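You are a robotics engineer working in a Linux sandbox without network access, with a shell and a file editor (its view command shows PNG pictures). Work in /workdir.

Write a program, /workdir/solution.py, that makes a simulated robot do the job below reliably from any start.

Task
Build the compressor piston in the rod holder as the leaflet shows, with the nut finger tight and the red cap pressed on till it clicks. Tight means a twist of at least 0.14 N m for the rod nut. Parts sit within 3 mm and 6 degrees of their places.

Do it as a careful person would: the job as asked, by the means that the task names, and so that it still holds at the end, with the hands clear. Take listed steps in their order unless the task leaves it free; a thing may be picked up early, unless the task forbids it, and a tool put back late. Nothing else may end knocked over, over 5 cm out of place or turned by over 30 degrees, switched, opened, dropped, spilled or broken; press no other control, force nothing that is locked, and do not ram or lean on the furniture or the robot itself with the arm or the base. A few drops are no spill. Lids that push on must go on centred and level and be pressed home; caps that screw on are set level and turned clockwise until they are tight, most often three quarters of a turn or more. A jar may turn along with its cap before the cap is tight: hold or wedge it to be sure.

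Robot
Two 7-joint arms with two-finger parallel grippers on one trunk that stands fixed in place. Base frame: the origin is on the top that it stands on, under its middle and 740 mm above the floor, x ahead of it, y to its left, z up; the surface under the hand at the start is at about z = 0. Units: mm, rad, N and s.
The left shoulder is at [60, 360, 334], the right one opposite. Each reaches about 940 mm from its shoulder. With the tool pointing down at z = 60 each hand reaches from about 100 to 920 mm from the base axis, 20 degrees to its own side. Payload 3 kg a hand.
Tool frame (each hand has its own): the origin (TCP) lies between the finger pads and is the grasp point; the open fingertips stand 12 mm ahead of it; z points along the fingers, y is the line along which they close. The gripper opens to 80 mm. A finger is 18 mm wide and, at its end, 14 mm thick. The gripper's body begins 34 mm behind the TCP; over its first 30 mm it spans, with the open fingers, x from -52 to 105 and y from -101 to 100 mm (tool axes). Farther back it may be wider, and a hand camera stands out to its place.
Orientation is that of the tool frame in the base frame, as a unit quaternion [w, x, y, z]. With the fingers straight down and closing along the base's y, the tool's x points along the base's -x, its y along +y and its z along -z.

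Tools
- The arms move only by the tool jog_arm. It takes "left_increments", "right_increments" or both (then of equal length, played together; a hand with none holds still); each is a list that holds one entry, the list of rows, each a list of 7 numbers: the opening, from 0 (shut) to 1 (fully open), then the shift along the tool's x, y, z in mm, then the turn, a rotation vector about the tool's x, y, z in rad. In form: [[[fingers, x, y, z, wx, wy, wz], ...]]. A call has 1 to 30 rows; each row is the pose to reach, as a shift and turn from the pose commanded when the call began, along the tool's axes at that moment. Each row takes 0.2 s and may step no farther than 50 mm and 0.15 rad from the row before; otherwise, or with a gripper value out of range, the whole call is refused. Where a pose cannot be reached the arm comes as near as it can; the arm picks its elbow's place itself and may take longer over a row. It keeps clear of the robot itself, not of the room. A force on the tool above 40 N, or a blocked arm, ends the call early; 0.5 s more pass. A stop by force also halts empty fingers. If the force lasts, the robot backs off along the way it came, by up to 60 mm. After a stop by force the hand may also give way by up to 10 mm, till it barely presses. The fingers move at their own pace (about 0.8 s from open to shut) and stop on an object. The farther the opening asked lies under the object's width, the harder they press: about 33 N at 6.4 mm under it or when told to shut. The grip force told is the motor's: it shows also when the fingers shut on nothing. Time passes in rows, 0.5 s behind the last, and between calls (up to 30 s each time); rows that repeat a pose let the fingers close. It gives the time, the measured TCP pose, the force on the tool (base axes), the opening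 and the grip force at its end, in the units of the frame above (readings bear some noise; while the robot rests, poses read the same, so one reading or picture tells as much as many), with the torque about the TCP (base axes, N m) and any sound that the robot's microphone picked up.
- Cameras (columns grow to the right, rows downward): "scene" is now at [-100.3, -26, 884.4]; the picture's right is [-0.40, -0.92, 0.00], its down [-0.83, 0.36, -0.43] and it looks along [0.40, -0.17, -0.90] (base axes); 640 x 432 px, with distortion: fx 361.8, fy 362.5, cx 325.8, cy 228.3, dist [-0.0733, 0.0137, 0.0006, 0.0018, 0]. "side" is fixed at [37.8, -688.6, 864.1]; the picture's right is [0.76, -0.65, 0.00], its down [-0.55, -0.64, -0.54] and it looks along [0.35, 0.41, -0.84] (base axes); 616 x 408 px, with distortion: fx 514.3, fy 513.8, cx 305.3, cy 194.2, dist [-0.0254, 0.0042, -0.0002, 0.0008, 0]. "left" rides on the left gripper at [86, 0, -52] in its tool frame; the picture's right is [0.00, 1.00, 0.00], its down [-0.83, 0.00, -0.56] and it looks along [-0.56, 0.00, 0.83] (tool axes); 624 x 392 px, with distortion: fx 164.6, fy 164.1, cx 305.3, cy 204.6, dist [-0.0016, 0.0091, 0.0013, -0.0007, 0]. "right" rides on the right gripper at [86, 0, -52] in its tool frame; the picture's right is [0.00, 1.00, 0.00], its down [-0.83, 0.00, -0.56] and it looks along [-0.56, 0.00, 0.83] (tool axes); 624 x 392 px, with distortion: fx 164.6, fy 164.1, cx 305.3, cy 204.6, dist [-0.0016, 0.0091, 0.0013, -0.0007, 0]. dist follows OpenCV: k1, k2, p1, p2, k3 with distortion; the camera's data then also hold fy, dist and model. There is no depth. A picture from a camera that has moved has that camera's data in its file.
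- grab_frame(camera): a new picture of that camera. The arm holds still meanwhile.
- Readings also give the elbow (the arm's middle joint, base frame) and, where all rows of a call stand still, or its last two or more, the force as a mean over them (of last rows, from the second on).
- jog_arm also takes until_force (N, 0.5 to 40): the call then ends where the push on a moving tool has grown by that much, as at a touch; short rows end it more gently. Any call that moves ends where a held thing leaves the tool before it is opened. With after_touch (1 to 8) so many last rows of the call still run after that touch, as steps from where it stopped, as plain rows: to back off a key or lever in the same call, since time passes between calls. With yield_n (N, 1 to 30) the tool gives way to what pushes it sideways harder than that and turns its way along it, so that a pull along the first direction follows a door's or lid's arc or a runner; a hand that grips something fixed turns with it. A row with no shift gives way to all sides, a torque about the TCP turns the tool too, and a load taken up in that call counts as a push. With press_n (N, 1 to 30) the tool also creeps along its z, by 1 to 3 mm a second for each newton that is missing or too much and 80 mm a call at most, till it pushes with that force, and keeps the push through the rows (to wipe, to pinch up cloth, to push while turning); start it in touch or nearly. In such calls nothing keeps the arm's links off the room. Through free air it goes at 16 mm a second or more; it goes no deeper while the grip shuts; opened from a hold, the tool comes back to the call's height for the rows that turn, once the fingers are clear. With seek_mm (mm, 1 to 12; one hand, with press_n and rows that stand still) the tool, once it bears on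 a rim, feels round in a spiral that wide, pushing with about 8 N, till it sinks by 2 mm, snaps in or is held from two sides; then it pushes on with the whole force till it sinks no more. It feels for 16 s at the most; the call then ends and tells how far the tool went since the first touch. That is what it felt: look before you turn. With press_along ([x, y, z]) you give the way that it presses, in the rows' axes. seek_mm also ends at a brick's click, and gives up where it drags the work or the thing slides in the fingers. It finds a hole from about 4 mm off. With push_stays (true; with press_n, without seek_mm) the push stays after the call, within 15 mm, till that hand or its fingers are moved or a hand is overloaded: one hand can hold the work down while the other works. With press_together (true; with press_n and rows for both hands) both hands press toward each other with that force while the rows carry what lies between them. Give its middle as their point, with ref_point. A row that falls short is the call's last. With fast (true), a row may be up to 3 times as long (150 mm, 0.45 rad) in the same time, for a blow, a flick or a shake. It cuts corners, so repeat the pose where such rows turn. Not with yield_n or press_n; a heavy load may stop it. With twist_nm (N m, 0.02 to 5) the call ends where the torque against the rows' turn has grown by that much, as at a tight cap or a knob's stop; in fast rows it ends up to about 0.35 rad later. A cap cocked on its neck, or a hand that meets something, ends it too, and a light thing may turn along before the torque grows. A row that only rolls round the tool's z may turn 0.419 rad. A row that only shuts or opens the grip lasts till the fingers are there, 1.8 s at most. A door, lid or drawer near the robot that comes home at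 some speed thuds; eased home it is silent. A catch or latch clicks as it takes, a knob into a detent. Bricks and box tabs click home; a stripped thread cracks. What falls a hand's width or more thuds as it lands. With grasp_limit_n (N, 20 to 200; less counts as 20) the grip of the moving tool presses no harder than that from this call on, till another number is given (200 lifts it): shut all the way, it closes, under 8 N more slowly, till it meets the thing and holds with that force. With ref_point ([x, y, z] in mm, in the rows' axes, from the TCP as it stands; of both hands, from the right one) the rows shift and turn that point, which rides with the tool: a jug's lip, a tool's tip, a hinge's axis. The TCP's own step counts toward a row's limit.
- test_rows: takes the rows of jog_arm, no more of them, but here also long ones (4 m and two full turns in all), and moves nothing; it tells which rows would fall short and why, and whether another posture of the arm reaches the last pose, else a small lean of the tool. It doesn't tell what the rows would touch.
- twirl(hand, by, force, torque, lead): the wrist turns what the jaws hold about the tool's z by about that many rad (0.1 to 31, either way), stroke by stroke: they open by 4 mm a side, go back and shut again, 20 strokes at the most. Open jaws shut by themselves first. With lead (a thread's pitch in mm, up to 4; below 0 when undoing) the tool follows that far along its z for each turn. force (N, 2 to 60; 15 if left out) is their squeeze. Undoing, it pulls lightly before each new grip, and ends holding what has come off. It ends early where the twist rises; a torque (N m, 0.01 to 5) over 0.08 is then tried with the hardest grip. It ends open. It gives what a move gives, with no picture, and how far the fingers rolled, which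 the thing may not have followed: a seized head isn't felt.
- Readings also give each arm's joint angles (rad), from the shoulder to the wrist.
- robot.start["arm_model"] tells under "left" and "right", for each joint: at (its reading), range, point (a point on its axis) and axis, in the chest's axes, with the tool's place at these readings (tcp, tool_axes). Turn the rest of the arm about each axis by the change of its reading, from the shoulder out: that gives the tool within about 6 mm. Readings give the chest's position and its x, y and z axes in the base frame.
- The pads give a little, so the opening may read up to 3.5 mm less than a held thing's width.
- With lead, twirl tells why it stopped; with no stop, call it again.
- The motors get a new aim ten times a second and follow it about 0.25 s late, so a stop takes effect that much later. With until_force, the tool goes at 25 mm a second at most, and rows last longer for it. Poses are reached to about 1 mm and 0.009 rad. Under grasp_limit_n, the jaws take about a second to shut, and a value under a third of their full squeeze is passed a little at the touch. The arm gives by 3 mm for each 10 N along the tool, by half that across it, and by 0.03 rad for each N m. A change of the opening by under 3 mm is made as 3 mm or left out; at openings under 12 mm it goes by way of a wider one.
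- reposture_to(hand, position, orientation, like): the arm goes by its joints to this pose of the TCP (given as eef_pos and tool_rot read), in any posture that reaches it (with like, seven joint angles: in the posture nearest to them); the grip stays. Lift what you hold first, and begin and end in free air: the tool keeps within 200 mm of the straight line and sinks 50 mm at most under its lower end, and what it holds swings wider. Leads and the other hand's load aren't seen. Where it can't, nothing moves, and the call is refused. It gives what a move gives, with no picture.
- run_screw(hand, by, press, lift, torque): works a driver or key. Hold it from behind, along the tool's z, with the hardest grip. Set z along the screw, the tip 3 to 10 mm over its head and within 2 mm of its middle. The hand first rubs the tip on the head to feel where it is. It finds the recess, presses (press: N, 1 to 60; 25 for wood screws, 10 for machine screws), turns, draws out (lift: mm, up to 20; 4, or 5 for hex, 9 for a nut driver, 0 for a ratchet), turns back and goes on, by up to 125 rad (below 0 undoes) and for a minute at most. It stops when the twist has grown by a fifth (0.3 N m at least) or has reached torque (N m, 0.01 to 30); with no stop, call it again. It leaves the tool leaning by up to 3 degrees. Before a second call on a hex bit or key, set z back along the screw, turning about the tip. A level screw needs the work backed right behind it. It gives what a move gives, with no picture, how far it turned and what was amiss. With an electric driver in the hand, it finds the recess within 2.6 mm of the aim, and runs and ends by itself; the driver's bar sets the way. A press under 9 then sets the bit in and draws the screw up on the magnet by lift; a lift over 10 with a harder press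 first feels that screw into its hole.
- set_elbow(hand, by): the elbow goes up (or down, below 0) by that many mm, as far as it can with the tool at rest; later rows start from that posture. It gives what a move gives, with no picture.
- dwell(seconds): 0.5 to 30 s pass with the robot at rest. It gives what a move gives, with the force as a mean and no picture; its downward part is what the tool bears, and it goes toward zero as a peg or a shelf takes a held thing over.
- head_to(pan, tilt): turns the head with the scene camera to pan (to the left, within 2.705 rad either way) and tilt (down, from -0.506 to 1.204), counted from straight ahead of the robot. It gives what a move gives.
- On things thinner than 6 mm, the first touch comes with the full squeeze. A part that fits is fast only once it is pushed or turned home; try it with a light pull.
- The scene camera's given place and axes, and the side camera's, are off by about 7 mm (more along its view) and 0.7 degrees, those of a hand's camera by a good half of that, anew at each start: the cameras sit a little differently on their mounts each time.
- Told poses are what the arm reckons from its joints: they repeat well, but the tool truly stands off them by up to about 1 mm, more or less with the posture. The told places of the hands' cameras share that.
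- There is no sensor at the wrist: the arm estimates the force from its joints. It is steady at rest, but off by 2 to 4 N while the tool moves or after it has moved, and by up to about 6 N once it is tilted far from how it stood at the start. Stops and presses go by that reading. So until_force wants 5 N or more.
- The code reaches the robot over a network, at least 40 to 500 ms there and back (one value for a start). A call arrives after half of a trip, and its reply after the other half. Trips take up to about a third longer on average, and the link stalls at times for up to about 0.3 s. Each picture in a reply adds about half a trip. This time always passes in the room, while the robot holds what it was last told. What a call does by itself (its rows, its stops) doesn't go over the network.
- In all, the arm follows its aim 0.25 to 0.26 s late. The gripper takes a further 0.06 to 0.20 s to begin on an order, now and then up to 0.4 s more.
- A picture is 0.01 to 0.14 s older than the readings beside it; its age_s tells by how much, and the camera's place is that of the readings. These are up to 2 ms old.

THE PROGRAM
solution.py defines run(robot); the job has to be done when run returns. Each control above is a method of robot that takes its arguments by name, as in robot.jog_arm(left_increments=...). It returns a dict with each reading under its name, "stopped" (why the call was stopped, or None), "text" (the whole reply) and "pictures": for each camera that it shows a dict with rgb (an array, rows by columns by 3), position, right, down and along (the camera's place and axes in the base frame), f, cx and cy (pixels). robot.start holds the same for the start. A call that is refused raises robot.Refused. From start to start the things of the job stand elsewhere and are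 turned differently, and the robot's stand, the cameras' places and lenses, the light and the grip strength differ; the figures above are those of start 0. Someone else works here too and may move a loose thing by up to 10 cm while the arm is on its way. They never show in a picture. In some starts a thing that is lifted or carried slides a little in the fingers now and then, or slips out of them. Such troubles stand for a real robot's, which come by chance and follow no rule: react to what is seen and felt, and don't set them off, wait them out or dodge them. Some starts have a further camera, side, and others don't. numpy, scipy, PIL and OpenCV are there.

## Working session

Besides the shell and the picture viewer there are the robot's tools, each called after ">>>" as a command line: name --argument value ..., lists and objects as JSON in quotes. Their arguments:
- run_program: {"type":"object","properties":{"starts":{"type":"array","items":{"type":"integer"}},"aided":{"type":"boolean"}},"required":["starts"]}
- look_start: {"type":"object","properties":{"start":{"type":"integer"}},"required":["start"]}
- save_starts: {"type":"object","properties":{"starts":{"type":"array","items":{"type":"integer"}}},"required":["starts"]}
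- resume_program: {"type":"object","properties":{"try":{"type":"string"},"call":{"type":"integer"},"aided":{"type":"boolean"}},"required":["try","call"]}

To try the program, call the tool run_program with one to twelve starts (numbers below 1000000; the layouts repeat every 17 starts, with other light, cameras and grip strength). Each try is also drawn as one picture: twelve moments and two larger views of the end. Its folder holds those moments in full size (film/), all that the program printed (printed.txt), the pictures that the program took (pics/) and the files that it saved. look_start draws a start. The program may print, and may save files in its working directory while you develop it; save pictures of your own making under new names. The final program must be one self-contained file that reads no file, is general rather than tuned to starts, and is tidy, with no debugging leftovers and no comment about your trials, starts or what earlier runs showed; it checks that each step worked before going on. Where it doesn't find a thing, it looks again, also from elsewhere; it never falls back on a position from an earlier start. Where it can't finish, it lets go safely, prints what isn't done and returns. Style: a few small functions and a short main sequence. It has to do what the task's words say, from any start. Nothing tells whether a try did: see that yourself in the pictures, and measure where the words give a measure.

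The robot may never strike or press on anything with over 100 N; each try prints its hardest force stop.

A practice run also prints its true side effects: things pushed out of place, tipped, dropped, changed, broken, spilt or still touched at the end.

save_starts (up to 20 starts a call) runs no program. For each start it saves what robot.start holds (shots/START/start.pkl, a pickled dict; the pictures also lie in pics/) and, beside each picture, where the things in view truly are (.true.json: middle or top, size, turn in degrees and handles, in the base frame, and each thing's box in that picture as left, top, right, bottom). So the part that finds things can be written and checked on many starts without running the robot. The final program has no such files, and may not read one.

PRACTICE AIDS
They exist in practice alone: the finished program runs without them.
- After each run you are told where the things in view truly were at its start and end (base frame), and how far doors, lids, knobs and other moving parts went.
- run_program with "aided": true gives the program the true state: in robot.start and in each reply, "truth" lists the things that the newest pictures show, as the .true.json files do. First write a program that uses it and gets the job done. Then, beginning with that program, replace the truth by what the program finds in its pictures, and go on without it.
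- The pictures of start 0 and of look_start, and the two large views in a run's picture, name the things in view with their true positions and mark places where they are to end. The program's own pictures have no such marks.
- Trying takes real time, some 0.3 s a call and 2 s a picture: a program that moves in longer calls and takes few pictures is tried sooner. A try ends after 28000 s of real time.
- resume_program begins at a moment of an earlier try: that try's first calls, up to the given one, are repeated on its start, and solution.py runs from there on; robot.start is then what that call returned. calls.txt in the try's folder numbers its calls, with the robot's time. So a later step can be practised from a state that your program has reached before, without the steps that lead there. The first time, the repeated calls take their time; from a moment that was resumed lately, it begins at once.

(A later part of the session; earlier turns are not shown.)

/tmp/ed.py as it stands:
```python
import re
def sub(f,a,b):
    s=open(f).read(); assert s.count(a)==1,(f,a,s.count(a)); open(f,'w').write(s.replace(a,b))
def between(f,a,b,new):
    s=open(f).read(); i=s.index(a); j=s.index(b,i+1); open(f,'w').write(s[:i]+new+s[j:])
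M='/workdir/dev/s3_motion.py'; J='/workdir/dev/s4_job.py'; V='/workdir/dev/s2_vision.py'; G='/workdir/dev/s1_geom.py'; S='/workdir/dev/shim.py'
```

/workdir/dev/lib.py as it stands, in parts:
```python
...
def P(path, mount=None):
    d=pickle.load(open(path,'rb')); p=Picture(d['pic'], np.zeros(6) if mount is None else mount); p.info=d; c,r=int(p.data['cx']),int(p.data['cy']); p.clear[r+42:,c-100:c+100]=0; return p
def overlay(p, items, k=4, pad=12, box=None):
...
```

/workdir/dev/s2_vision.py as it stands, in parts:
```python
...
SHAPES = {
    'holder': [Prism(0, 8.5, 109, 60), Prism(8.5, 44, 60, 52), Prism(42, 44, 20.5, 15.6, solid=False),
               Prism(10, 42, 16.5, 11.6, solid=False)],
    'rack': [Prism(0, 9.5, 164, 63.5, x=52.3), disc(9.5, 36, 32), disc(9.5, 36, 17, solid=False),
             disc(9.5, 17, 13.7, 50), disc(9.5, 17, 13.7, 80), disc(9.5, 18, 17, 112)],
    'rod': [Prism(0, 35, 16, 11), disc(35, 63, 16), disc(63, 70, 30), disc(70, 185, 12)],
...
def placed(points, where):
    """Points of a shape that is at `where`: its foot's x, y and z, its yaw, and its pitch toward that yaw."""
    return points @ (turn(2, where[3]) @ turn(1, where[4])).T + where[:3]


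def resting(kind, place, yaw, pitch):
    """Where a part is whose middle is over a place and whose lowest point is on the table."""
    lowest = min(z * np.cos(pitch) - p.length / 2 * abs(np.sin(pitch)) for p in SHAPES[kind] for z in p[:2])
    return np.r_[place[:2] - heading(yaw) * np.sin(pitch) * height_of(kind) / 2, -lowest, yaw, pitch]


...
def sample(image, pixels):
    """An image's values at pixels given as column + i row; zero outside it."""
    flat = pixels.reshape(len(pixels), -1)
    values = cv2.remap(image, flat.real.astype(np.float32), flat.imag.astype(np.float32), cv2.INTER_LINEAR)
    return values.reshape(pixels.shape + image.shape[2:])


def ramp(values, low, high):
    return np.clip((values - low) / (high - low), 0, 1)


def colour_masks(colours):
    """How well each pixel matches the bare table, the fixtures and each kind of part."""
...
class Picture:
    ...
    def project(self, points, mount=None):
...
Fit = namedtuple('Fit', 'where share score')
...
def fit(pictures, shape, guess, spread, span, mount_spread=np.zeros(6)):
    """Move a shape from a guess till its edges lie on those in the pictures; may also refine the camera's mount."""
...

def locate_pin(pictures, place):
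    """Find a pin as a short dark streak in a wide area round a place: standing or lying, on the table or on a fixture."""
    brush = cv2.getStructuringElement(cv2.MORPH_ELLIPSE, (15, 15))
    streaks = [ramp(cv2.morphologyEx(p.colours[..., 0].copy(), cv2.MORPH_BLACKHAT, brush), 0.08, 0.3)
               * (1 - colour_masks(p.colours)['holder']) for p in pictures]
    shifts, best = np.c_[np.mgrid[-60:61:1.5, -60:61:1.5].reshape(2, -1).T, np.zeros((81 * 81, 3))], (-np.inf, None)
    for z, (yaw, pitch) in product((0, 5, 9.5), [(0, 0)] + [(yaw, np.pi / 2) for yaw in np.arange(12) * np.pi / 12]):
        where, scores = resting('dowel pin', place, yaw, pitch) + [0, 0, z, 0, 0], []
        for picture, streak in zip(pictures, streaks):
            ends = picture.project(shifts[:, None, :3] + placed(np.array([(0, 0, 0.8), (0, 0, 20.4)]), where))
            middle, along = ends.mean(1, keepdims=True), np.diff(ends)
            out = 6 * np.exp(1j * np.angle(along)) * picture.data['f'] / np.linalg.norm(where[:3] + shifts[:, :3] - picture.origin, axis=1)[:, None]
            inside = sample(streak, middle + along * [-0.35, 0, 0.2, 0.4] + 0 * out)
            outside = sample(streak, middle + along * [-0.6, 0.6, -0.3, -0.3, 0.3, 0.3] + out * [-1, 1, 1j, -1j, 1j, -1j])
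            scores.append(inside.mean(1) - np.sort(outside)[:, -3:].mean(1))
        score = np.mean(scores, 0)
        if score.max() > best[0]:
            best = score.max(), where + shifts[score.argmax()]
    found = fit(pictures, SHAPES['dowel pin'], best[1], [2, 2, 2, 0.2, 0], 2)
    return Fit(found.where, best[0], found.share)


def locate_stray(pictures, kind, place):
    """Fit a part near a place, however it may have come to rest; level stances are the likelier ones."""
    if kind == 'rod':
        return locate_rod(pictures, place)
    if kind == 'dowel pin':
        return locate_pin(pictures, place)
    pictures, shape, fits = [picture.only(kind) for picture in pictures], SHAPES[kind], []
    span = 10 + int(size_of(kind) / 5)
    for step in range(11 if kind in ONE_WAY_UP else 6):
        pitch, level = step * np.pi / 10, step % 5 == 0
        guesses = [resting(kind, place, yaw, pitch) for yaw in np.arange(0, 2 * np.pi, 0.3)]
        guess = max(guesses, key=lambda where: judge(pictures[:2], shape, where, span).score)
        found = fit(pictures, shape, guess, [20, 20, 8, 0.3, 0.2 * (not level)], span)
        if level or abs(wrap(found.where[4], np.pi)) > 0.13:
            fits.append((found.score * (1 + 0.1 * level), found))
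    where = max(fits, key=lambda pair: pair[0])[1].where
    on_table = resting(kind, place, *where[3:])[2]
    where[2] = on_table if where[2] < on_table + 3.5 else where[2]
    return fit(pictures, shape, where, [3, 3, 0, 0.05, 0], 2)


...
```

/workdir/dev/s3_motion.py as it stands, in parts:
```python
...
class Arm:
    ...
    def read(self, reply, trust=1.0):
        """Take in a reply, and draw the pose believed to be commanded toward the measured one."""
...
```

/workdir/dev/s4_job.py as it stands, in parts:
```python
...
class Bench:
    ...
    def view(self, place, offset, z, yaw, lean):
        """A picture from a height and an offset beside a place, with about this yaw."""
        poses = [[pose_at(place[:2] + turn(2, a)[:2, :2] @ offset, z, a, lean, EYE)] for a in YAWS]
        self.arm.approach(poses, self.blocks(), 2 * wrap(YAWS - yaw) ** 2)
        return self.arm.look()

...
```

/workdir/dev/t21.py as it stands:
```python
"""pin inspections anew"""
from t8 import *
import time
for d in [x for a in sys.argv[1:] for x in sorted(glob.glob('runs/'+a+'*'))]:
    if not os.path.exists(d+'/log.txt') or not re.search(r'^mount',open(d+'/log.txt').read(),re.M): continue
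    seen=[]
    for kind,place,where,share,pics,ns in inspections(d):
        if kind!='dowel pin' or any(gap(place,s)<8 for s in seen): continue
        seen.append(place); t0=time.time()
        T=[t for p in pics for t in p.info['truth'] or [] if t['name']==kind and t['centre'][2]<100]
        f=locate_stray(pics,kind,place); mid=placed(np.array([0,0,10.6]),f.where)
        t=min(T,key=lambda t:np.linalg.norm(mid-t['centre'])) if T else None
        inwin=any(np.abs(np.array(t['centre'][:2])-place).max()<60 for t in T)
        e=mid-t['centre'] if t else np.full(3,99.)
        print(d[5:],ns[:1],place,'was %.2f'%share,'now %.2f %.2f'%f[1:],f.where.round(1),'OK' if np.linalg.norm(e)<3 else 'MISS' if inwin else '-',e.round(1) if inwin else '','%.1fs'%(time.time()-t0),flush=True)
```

View /workdir/v/t22.png

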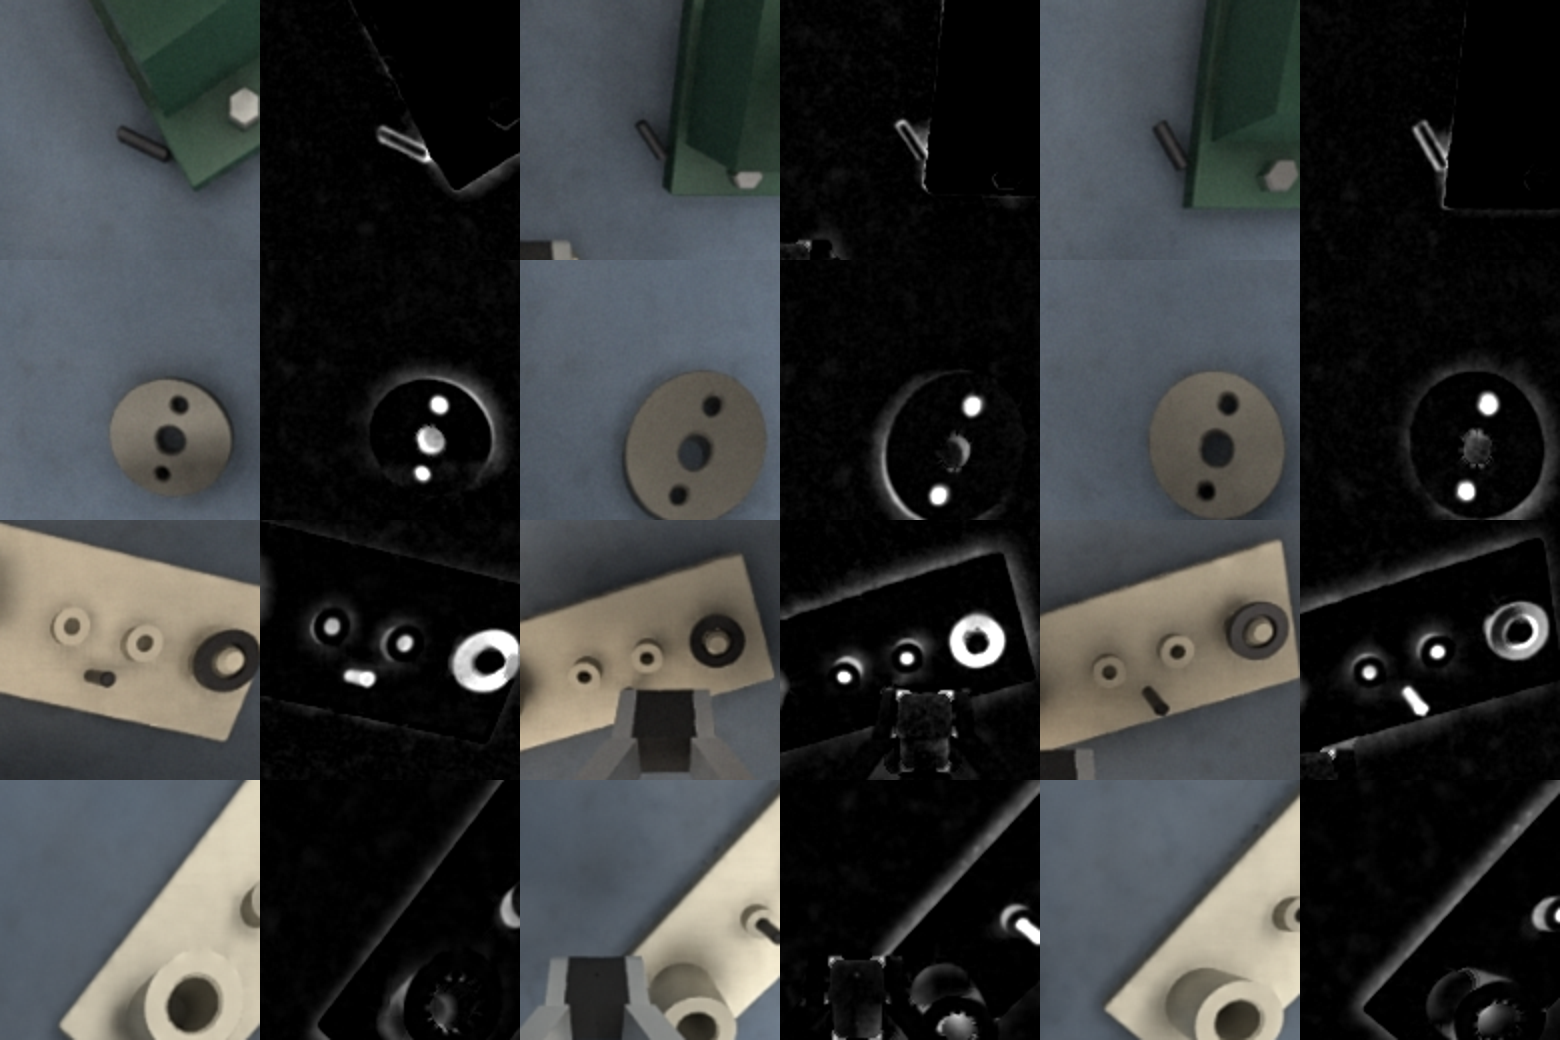

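```bash
cd /workdir; cat > /tmp/e1.py <<'EOF'
exec(open('/tmp/ed.py').read())
between(V,'def locate_pin(','def locate_stray(','''def streak_scores(picture, streaks, ends):
    """How well a picture's dark streaks match pins with these ends, and whether those are in view."""
    pixels = picture.project(ends)
    middle, along = pixels.mean(1, keepdims=True), np.diff(pixels)
    mm = np.exp(1j * np.angle(along)) * picture.data['f'] / ((ends[:, :1] - picture.origin) @ picture.axes[2])
    inside = sample(streaks, middle + (along + 2 * mm) * [-0.5, -0.17, 0.17, 0.5] * (np.abs(along) < 12 * np.abs(mm))
                    + along * [-0.42, -0.14, 0.14, 0.42] * (np.abs(along) >= 12 * np.abs(mm)))
    outside = sample(streaks, middle + along * [-0.5, 0.5, -0.3, -0.3, 0.3, 0.3] + 7 * mm * [-1, 1, 1j, -1j, 1j, -1j])
    return inside.min(1) - np.sort(outside)[:, -2:].mean(1), sample(picture.clear, pixels).min(1)


def locate_pin(pictures, place):
    """Find a pin as a short dark streak in a wide area round a place: standing or lying, on the table or on a fixture."""
    brush = cv2.getStructuringElement(cv2.MORPH_ELLIPSE, (15, 15))
    streaks = [ramp(cv2.GaussianBlur(cv2.morphologyEx(p.colours[..., 0].copy(), cv2.MORPH_BLACKHAT, brush), (0, 0), 1.3), 0.08, 0.35)
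               * (1 - colour_masks(p.colours)['holder']) for p in pictures]
    shifts, best = np.c_[np.mgrid[-60:61, -60:61].reshape(2, -1).T, np.zeros(121 * 121)], (-np.inf, None)
    for z, (yaw, pitch) in product((0, 5, 9.5), [(0, 0)] + [(yaw, np.pi / 2) for yaw in np.arange(16) * np.pi / 16]):
        where = resting('dowel pin', place, yaw, pitch) + [0, 0, z, 0, 0]
        ends = shifts[:, None] + placed(np.array([(0, 0, 0.8), (0, 0, 20.4)]), where)
        scores, seen = np.swapaxes([streak_scores(*pair, ends) for pair in zip(pictures, streaks)], 0, 1)
        score = (scores * seen).sum(0) / np.maximum(seen.sum(0), 2.3)
        if score.max() > best[0]:
            best = score.max(), where + np.r_[shifts[score.argmax()], 0, 0]
    found = fit(pictures, SHAPES['dowel pin'], best[1], [1, 1, 0, 0.1, 0], 1)
    return Fit(found.where, best[0], found.share)


''')
EOF
python /tmp/e1.py; python - <<'EOF'
exec(open('/tmp/ed.py').read())
sub('/workdir/dev/lib.py',"c,r=int(p.data['cx']),int(p.data['cy']); p.clear[r+42:,c-100:c+100]=0; return p","r,c=np.ogrid[:392,:624]; r=r-p.data['cy']; c=c-p.data['cx']; p.clear[(r>50)&(np.abs(c)<0.6*r)]=0; return p")
sub('/workdir/dev/t21.py',"r'^mount'","r'survey/overview/view'")
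EOF
(dev/py dev/t21.py 046 > /tmp/a0 2>&1 & dev/py dev/t21.py 02 03 040 041 > /tmp/a1 2>&1; wait); cat /tmp/a0 /tmp/a1 | cut -c1-170
```

```text
046_start200 [658] [458. 364.] was 0.33 now 0.60 0.51 [456.3 394.9   8.7  -0.    0. ] OK [ 0.3  0.9 -1.7] 1.2s
046_start200 [670] [400. 246.] was 0.39 now 0.74 0.39 [404.8 242.    2.9   2.2   1.6] OK [ 1.   0.8 -0.1] 1.1s
046_start200 [682] [242. 514.] was 0.33 now 0.41 0.17 [240.8 552.5  -0.8  -0.    0. ] -  1.1s
046_start200 [694] [374. 278.] was 0.16 now 0.70 0.41 [404.3 242.7   2.9   2.2   1.6] OK [ 0.1  1.2 -0.1] 1.1s
046_start200 [737] [476. 466.] was 0.34 now 0.31 0.27 [488.8 417.5   7.9   1.6   1.6] -  1.1s
046_start200 [819] [456. 394.] was 0.31 now 0.23 0.18 [464.3 432.8   2.9   1.4   1.6] -  1.1s
046_start200 [962] [678. 292.] was 0.00 now 0.16 0.15 [719.5 287.6   2.9   1.5   1.6] -  0.7s
046_start200 [1023] [ 560. -254.] was 0.00 now 0.12 0.11 [ 608.  -195.7   12.4    3.     1.6] -  1.1s
046_start200 [1246] [362. 176.] was 0.20 now 0.40 0.29 [365.8 164.8   2.9   0.    1.6] -  1.1s
046_start200 [1360] [364. 280.] was 0.00 now 0.58 0.37 [404.4 242.8   2.9   2.2   1.6] OK [ 0.2  1.3 -0.1] 1.2s
046_start201 [628] [484.  -6.] was 0.31 now 0.97 0.58 [455.5  45.7   8.7  -0.    0. ] OK [-0.5  0.7 -1.7] 1.2s
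046_start201 [640] [484.  24.] was 0.20 now 0.92 0.55 [455.1  45.5   8.7   0.    0. ] OK [-0.9  0.5 -1.7] 1.2s
046_start201 [652] [510. 102.] was 0.28 now 0.87 0.38 [454.8  45.1   8.7  -0.    0. ] OK [-1.2  0.1 -1.7] 1.2s
046_start201 [667] [ 360. -224.] was 0.23 now 0.42 0.20 [ 385.  -239.6    2.9    3.     1.6] -  1.1s
046_start201 [702] [678. -36.] was 0.00 now 0.16 0.12 [718.5 -14.1   2.9   1.5   1.6] -  1.2s
046_start201 [758] [ 556. -690.] was 0.00 now 0.05 0.04 [ 574.2 -651.3    2.9    2.5    1.6] -  1.2s
046_start201 [826] [ 326. -166.] was 0.09 now 0.30 0.21 [ 328.  -152.3    7.9    1.6    1.6] -  1.2s
046_start201 [946] [458.  48.] was 0.61 now 0.94 0.60 [455.6  45.6   8.7   0.    0. ] OK [-0.4  0.6 -1.7] 1.2s
046_start203 [444] [500. 260.] was 0.47 now 0.51 0.49 [505.3 289.3   8.7   0.    0. ] OK [ 0.3 -0.7 -1.7] 1.2s
046_start203 [479] [546. 530.] was 0.13 now 0.02 0.11 [550.1 507.3  12.4   2.7   1.6] -  1.2s
046_start203 [491] [546. 272.] was 0.33 now 0.61 0.28 [530.  211.1  12.4   1.4   1.6] MISS [ 31.3 -39.4  -8.6] 1.2s
046_start203 [506] [546. 312.] was 0.35 now 0.52 0.25 [535.9 253.1  12.4   1.4   1.6] MISS [37.9  2.5 -8.6] 1.2s
046_start203 [559] [628. 388.] was 0.00 now 0.02 0.11 [590.9 375.9  12.4   2.7   1.6] -  1.1s
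046_start203 [571] [628. 176.] was 0.01 now 0.12 0.22 [604.2 138.4   2.9   3.    1.6] -  1.2s
046_start203 [586] [678. 264.] was 0.00 now 0.15 0.07 [720.6 200.3   2.9   1.6   1.6] -  0.8s
046_start204 [523] [530.   0.] was 0.38 now 0.95 0.55 [514.  -15.    8.7  -0.1   0. ] OK [-0.   0.  -1.7] 1.2s
046_start204 [541] [528. -30.] was 0.36 now 0.79 0.29 [513.6 -15.2   4.2  -0.    0. ] MISS [-0.4 -0.2 -6.2] 1.2s
046_start204 [553] [550.  16.] was 0.31 now 0.95 0.61 [513.6 -14.9   8.7   0.    0. ] OK [-0.4  0.1 -1.7] 1.2s
046_start204 [565] [ 632. -104.] was 0.00 now 0.07 0.12 [ 659.6 -165.1    7.9    3.     1.6] -  1.1s
046_start204 [593] [ 394. -216.] was 0.17 now 0.41 0.21 [ 338.5 -240.4    7.9    0.1    1.6] -  1.2s
046_start204 [611] [ 360. -140.] was 0.24 now 0.18 0.04 [ 404.4 -125.4    7.9    1.6    1.6] -  1.1s
046_start204 [655] [550.  74.] was 0.29 now 0.44 0.28 [562.8  42.6   7.9   1.6   1.6] -  1.1s
046_start204 [726] [ 368. -124.] was 0.15 now 0.25 0.20 [ 393.1 -147.9   12.4    1.6    1.6] -  1.1s
046_start204 [932] [636. -22.] was 0.00 now 0.16 0.02 [640.7 -75.5   7.9   0.8   1.6] -  1.1s
046_start204 [987] [ 396. -148.] was 0.18 now 0.45 0.22 [ 391.  -147.9    2.9    1.6    1.6] -  1.1s
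046_start204 [1057] [348. 154.] was 0.03 now 0.54 0.13 [297.7 187.2   2.9   1.6   1.6] -  1.1s
046_start204 [1120] [ 392. -236.] was 0.20 now 0.51 0.19 [ 351.2 -240.7    2.9    2.9    1.6] -  1.1s
046_start204 [1133] [274. 196.] was 0.15 now 0.29 0.16 [300.5 210.5  12.4   2.4   1.6] -  1.1s
031_start103 [541] [508. 396.] was 0.28 now 0.30 0.29 [509.2 423.    7.9   2.1   1.6] -  1.1s
031_start103 [555] [394. 242.] was 0.20 now 0.42 0.07 [335.9 218.1   2.9   1.6   1.6] -  1.1s
031_start103 [567] [508. 362.] was 0.24 now 0.29 0.06 [566.6 317.3   4.2   0.    0. ] -  1.2s
031_start103 [579] [476. 266.] was 0.50 now 0.81 0.50 [485.4 264.    2.9   3.    1.6] OK [-1.   0.6 -0.1] 1.1s
031_start103 [630] [416. -98.] was 0.48 now 1.00 0.48 [406.6 -99.2   2.9  -0.    1.6] OK [-0.8  0.7 -0.1] 1.1s
036_start112 [874] [522. 354.] was 0.27 now 0.37 0.19 [530.2 300.7   7.9   1.1   1.6] -  1.2s
036_start112 [886] [402. 244.] was 0.49 now 0.77 0.49 [401.6 235.6   2.9   0.9   1.6] OK [ 0.9 -0.8 -0.1] 1.2s
036_start112 [928] [494. 274.] was 0.39 now 0.28 0.14 [477.  230.8  12.4   1.5   1.6] -  1.2s
036_start112 [966] [556. 508.] was 0.16 now 0.03 0.13 [555.1 486.6  12.4   2.6   1.6] -  1.2s
036_start112 [978] [556. 480.] was 0.08 now 0.05 0.12 [557.6 456.7  12.4   2.6   1.6] -  1.2s
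036_start112 [1019] [632. 154.] was 0.10 now 0.12 0.12 [588.1 137.1   7.9   3.    1.6] -  0.8s
036_start112 [1087] [502. 304.] was 0.34 now 0.30 0.31 [526.  265.2   7.9   1.4   1.6] -  1.2s
036_start112 [1136] [554. 302.] was 0.18 now 0.51 0.27 [527.5 280.5   7.9   1.4   1.6] -  1.2s
036_start113 [381] [554. 320.] was 0.29 now 0.40 0.18 [539.1 329.8  12.4   2.    1.6] -  1.2s
036_start113 [396] [530. 252.] was 0.51 now 0.94 0.26 [514.1 249.9   7.9   0.2   1.6] MISS [ 1.5 -0.1 -5.1] 1.2s
036_start113 [440] [546. 326.] was 0.13 now 0.32 0.17 [583.3 266.7   2.9   2.    1.6] -  1.2s
036_start113 [455] [554. 264.] was 0.25 now 0.96 0.29 [512.4 249.5   7.9   0.2   1.6] MISS [-0.1 -0.6 -5.1] 1.2s
036_start113 [479] [678. 242.] was 0.00 now 0.20 0.11 [720.9 202.5   2.9   1.4   1.6] -  0.7s
036_start113 [511] [396. 240.] was 0.12 now 0.53 0.25 [392.8 171.2   2.9   1.6   1.6] -  1.1s
036_start113 [523] [364. 262.] was 0.22 now 0.26 0.18 [393.8 275.6   2.9   3.    1.6] -  1.1s
036_start113 [580] [568. 234.] was 0.31 now 0.86 0.51 [514.8 250.4  12.4   0.2   1.6] OK [ 2.2  0.4 -0.6] 1.1s
036_start113 [594] [378. 164.] was 0.18 now 0.41 0.25 [366.4 164.4   2.9   0.    1.6] -  1.1s
036_start113 [718] [394. 202.] was 0.22 now 0.52 0.22 [394.3 169.8   7.9   1.6   1.6] -  1.2s
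036_start114 [401] [430. 442.] was 0.23 now 0.50 0.46 [434.  394.8   8.7   0.    0. ] OK [ 0.  -0.2 -1.7] 1.2s
036_start114 [413] [388. 284.] was 0.45 now 0.86 0.45 [387.6 279.2   2.9   1.    1.6] OK [ 0.1  1.2 -0.1] 1.2s
036_start114 [461] [446. 366.] was 0.34 now 0.53 0.47 [433.9 394.8   8.7   0.    0. ] OK [-0.1 -0.2 -1.7] 1.1s
036_start114 [475] [360. 180.] was 0.25 now 0.59 0.25 [334.5 162.7   2.9   0.1   1.6] -  1.1s
036_start114 [518] [328. 500.] was 0.10 now 0.54 0.19 [339.4 508.9   2.9   2.5   1.6] -  1.1s
036_start114 [530] [298. 490.] was 0.30 now 0.46 0.18 [301.  520.6   2.9   0.1   1.6] -  1.1s
036_start114 [610] [418. 548.] was 0.53 now 1.00 0.53 [416.2 539.4   2.9   1.3   1.6] OK [-0.1  0.6 -0.1] 1.1s
037_start111 [411] [534. 474.] was 0.31 now 0.47 0.40 [506.3 427.9   8.7  -0.1   0. ] OK [-0.7 -0.1 -1.7] 1.1s
037_start111 [434] [678. 256.] was 0.00 now 0.13 0.15 [719.  296.4   2.9   1.6   1.6] -  0.8s
037_start111 [450] [392. 248.] was 0.17 now 0.49 0.19 [389.9 248.6   2.9   1.6   1.6] -  1.1s
037_start111 [462] [362. 276.] was 0.26 now 0.76 0.47 [376.5 332.    2.9   2.5   1.6] OK  1.1s
037_start111 [506] [368. 338.] was 0.47 now 0.81 0.47 [376.6 331.8   2.9   2.5   1.6] OK [-0.6  0.5 -0.1] 1.1s
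037_start111 [541] [534. 464.] was 0.17 now 0.37 0.23 [553.6 470.7   7.9   1.3   1.6] -  1.1s
037_start111 [557] [358. 344.] was 0.45 now 0.86 0.45 [367.1 338.1   2.9   2.4   1.6] OK [-0.9  0.1 -0.1] 1.2s
037_start111 [634] [504. 398.] was 0.32 now 0.28 0.25 [543.6 434.    7.9   1.3   1.6] -  1.2s
037_start111 [646] [512. 430.] was 0.38 now 0.28 0.13 [474.4 361.8  12.4   0.9   1.6] -  1.1s
037_start111 [698] [378. -98.] was 0.47 now 0.99 0.48 [ 387.8 -105.6    2.9    2.6    1.6] OK [-0.3 -0.2 -0.1] 1.2s
037_start112 [544] [494. 292.] was 0.49 now 0.76 0.50 [498.8 286.4  12.4   2.5   1.6] OK [ 0.5 -1.  -0.6] 1.0s
037_start112 [612] [394. 246.] was 0.21 now 0.43 0.09 [342.9 208.5  12.4   1.5   1.6] -  1.0s
037_start112 [624] [360. 262.] was 0.22 now 0.30 0.27 [332.7 275.6   2.9   0.    1.6] -  1.1s
037_start112 [657] [554. 510.] was 0.08 now 0.04 0.11 [578.4 495.7   2.9   0.8   1.6] -  1.1s
037_start112 [671] [554. 476.] was 0.08 now 0.04 0.09 [556.3 445.9   2.9   2.6   1.6] -  1.1s
037_start112 [745] [ 430. -128.] was 0.20 now 0.82 0.26 [ 398.  -109.    12.4    0.3    1.6] MISS [ 5.2  0.9 -0.6] 1.1s
037_start112 [757] [380. -78.] was 0.33 now 0.89 0.52 [ 394.  -109.7   12.4    0.3    1.6] OK [ 1.2  0.2 -0.6] 1.1s
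037_start112 [778] [634. 160.] was 0.21 now 0.11 0.19 [664.9 134.2   2.9   3.1   1.6] -  0.7s
037_start112 [790] [634. 372.] was 0.00 now 0.02 0.08 [563.7 317.3   7.9  -0.    1.6] -  1.1s
037_start112 [824] [398. -96.] was 0.44 now 0.91 0.49 [ 393.8 -109.7   12.4    0.3    1.6] OK [ 1.   0.1 -0.6] 1.1s
037_start112 [855] [364. -58.] was 0.19 now 0.76 0.54 [ 394.2 -109.7   12.4    0.3    1.6] OK [ 1.4  0.1 -0.6] 1.1s
037_start112 [868] [552. 302.] was 0.14 now 0.01 0.14 [539.4 284.9  12.4   2.9   1.6] -  1.1s
037_start113 [391] [544. 326.] was 0.29 now 0.32 0.44 [546.4 264.2   8.7  -0.    0. ] OK  1.1s
037_start113 [415] [678. 240.] was 0.00 now 0.17 0.11 [721.3 200.2   2.9   1.4   1.6] -  0.8s
037_start113 [431] [394. 240.] was 0.23 now 0.55 0.16 [391.8 168.7   2.9   1.6   1.6] -  1.1s
037_start113 [443] [466. 256.] was 0.65 now 0.86 0.65 [465.9 256.9  -0.8   0.    0. ] OK [ 0.9  0.9 -1.2] 1.2s
037_start113 [509] [392. 198.] was 0.21 now 0.48 0.20 [392.5 168.1   2.9   1.6   1.6] -  1.1s
037_start113 [521] [362. 264.] was 0.28 now 0.26 0.26 [333.2 277.3   2.9   0.    1.6] -  1.1s
037_start113 [554] [552. 320.] was 0.29 now 0.64 0.36 [547.1 264.4   8.7   0.    0. ] OK [ 1.1  0.4 -1.7] 1.1s
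037_start113 [569] [360. 170.] was 0.33 now 0.41 0.21 [341.8 160.7   2.9   0.2   1.6] -  1.1s
039_start122 [347] [600. 348.] was 0.40 now 0.51 0.32 [604.8 328.3   7.9   1.2   1.6] MISS [ 54.8  42.2 -13.1] 1.1s
039_start122 [386] [478. 202.] was 0.50 now 1.00 0.50 [481.1 191.6   2.9   1.7   1.6] OK [ 0.3  0.1 -0.1] 1.1s
039_start122 [435] [418. -98.] was 0.46 now 1.00 0.46 [408.4 -99.6   2.9  -0.    1.6] OK [-0.   0.4 -0.1] 1.1s
039_start122 [466] [448. 512.] was 0.26 now 0.38 0.12 [493.  507.2  12.4   1.7   1.6] -  1.1s
039_start122 [478] [480. 516.] was 0.14 now 0.55 0.20 [491.8 524.1   2.9   2.4   1.6] -  1.0s
039_start122 [524] [550. 268.] was 0.34 now 0.39 0.23 [557.4 212.7   7.9   1.2   1.6] -  1.1s
039_start122 [536] [394. 242.] was 0.22 now 0.47 0.13 [390.5 248.6   2.9   1.6   1.6] -  1.1s
041_start136 [496] [530. -30.] was 0.39 now 0.68 0.45 [528.6   0.9   8.7   0.    0. ] OK [-0.4 -0.1 -1.7] 1.1s
041_start136 [511] [432. -40.] was 0.50 now 1.00 0.46 [441.7 -46.2   2.9   2.5   1.6] OK [-0.8 -0.8 -0.1] 1.1s
041_start139 [618] [542. 268.] was 0.41 now 0.56 0.37 [553.5 296.4   8.7  -0.    0. ] OK [-0.5  0.4 -1.7] 1.1s
041_start139 [633] [394. 248.] was 0.16 now 0.45 0.17 [390.5 253.3   2.9   1.6   1.6] -  1.1s
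041_start139 [645] [596. 372.] was 0.40 now 0.48 0.16 [582.8 373.2   7.9   2.6   1.6] -  1.1s
041_start139 [659] [390. 152.] was 0.23 now 0.30 0.15 [440.6 105.1   7.9   2.9   1.6] -  1.1s
041_start139 [705] [550. 554.] was 0.12 now 0.54 0.19 [492.  505.8   2.9   1.9   1.6] -  1.1s
041_start139 [719] [548. 524.] was 0.08 now 0.75 0.19 [491.5 511.7   2.9   2.    1.6] -  1.1s
```

```bash
cd /workdir && wc -l dev/s*.py && cat dev/s1_geom.py
```

```text
  100 dev/s1_geom.py
  371 dev/s2_vision.py
  244 dev/s3_motion.py
  603 dev/s4_job.py
   39 dev/shim.py
   10 dev/shw.py
   10 dev/slips.py
    9 dev/surv.py
 1386 total
"""Builds the compressor piston in its rod holder, with one arm and that arm's camera.

Lengths are mm and angles rad, in the base frame unless said otherwise. A pose is
(x, y, z, yaw, lean): the tool's place, and its wrist leaning by `lean` toward `yaw`.
Discs are held at a slant, so that the rod can pass through them and clear the hand.
"""
from collections import namedtuple
from contextlib import suppress
from copy import copy
from itertools import product

import cv2
import numpy as np
from scipy.optimize import differential_evolution, least_squares
from scipy.spatial.transform import Rotation


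class Trouble(Exception):
    """A step could not be done."""


class NoWay(Trouble):
    """The arm cannot get there."""


# ---------------------------------------------------------------- geometry

def turn(axis, angle):
    """Rotation matrices about the x, y or z axis (0, 1, 2)."""
    angle = np.asarray(angle, float)
    i, j = (axis + 1) % 3, (axis + 2) % 3
    matrix = np.zeros(angle.shape + (3, 3))
    matrix[..., axis, axis] = 1
    matrix[..., i, i] = matrix[..., j, j] = np.cos(angle)
    matrix[..., j, i], matrix[..., i, j] = np.sin(angle), -np.sin(angle)
    return matrix


def attitude(yaw, lean):
    return turn(2, yaw) @ turn(1, np.asarray(lean) + np.pi)


def wrap(angle, period=2 * np.pi):
    return (angle + period / 2) % period - period / 2


def heading(yaw):
    return np.array([np.cos(yaw), np.sin(yaw)])


def gap(one, other):
    """How far apart two places are, seen from above."""
    return np.linalg.norm(one[:2] - other[:2])


def bearing(one, other):
    """The yaw from one place toward another."""
    return np.angle((other[:2] - one[:2]) @ [1, 1j])


def pose_at(place, z, yaw, lean=0.0, point=(0, 0, 0)):
    """The pose that brings a point of the tool frame to a place and height."""
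    return np.r_[np.r_[place[:2], z] - attitude(yaw, lean) @ point, yaw, lean]


def back_off(pose, distance):
    """A pose shifted toward the wrist, from which the camera sees past the fingers."""
    return pose + np.r_[distance * heading(pose[3]), 0, 0, 0]


def at_height(pose, z):
    pose = np.array(pose, float)
    pose[..., 2] = z
    return pose


# An obstacle is an upright prism on the table: a rectangle, grown by a radius. One long side may lean inward.
Block = namedtuple('Block', 'x y top radius yaw half_length half_width lean', defaults=(0, 0, 0, 0, 0))


def distance_to(block, points):
    local = (points - [block.x, block.y, 0]) @ turn(2, block.yaw)
    beside = np.maximum(np.abs(local[..., :2]) - [block.half_length, block.half_width], 0)
    beside = np.maximum(np.linalg.norm(beside, axis=-1) - block.radius, 0)
    upright = np.hypot(beside, np.maximum(local[..., 2] - block.top, 0))
    if not block.lean:
        return upright
    return np.maximum(upright, local[..., 2] * np.sin(block.lean) - (local[..., 1] + block.half_width) * np.cos(block.lean))


def room_at(points, blocks):
    return np.min([distance_to(block, points) for block in blocks], 0)


def corners_of(block):
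    ways = heading((np.arange(16) + 0.5) * np.pi / 8).T
    rim = (np.sign(ways) * [block.half_length, block.half_width] + block.radius * ways) @ turn(2, block.yaw)[:2, :2].T
    return np.array([(block.x + x, block.y + y, z) for x, y in rim for z in (0, block.top)])
```

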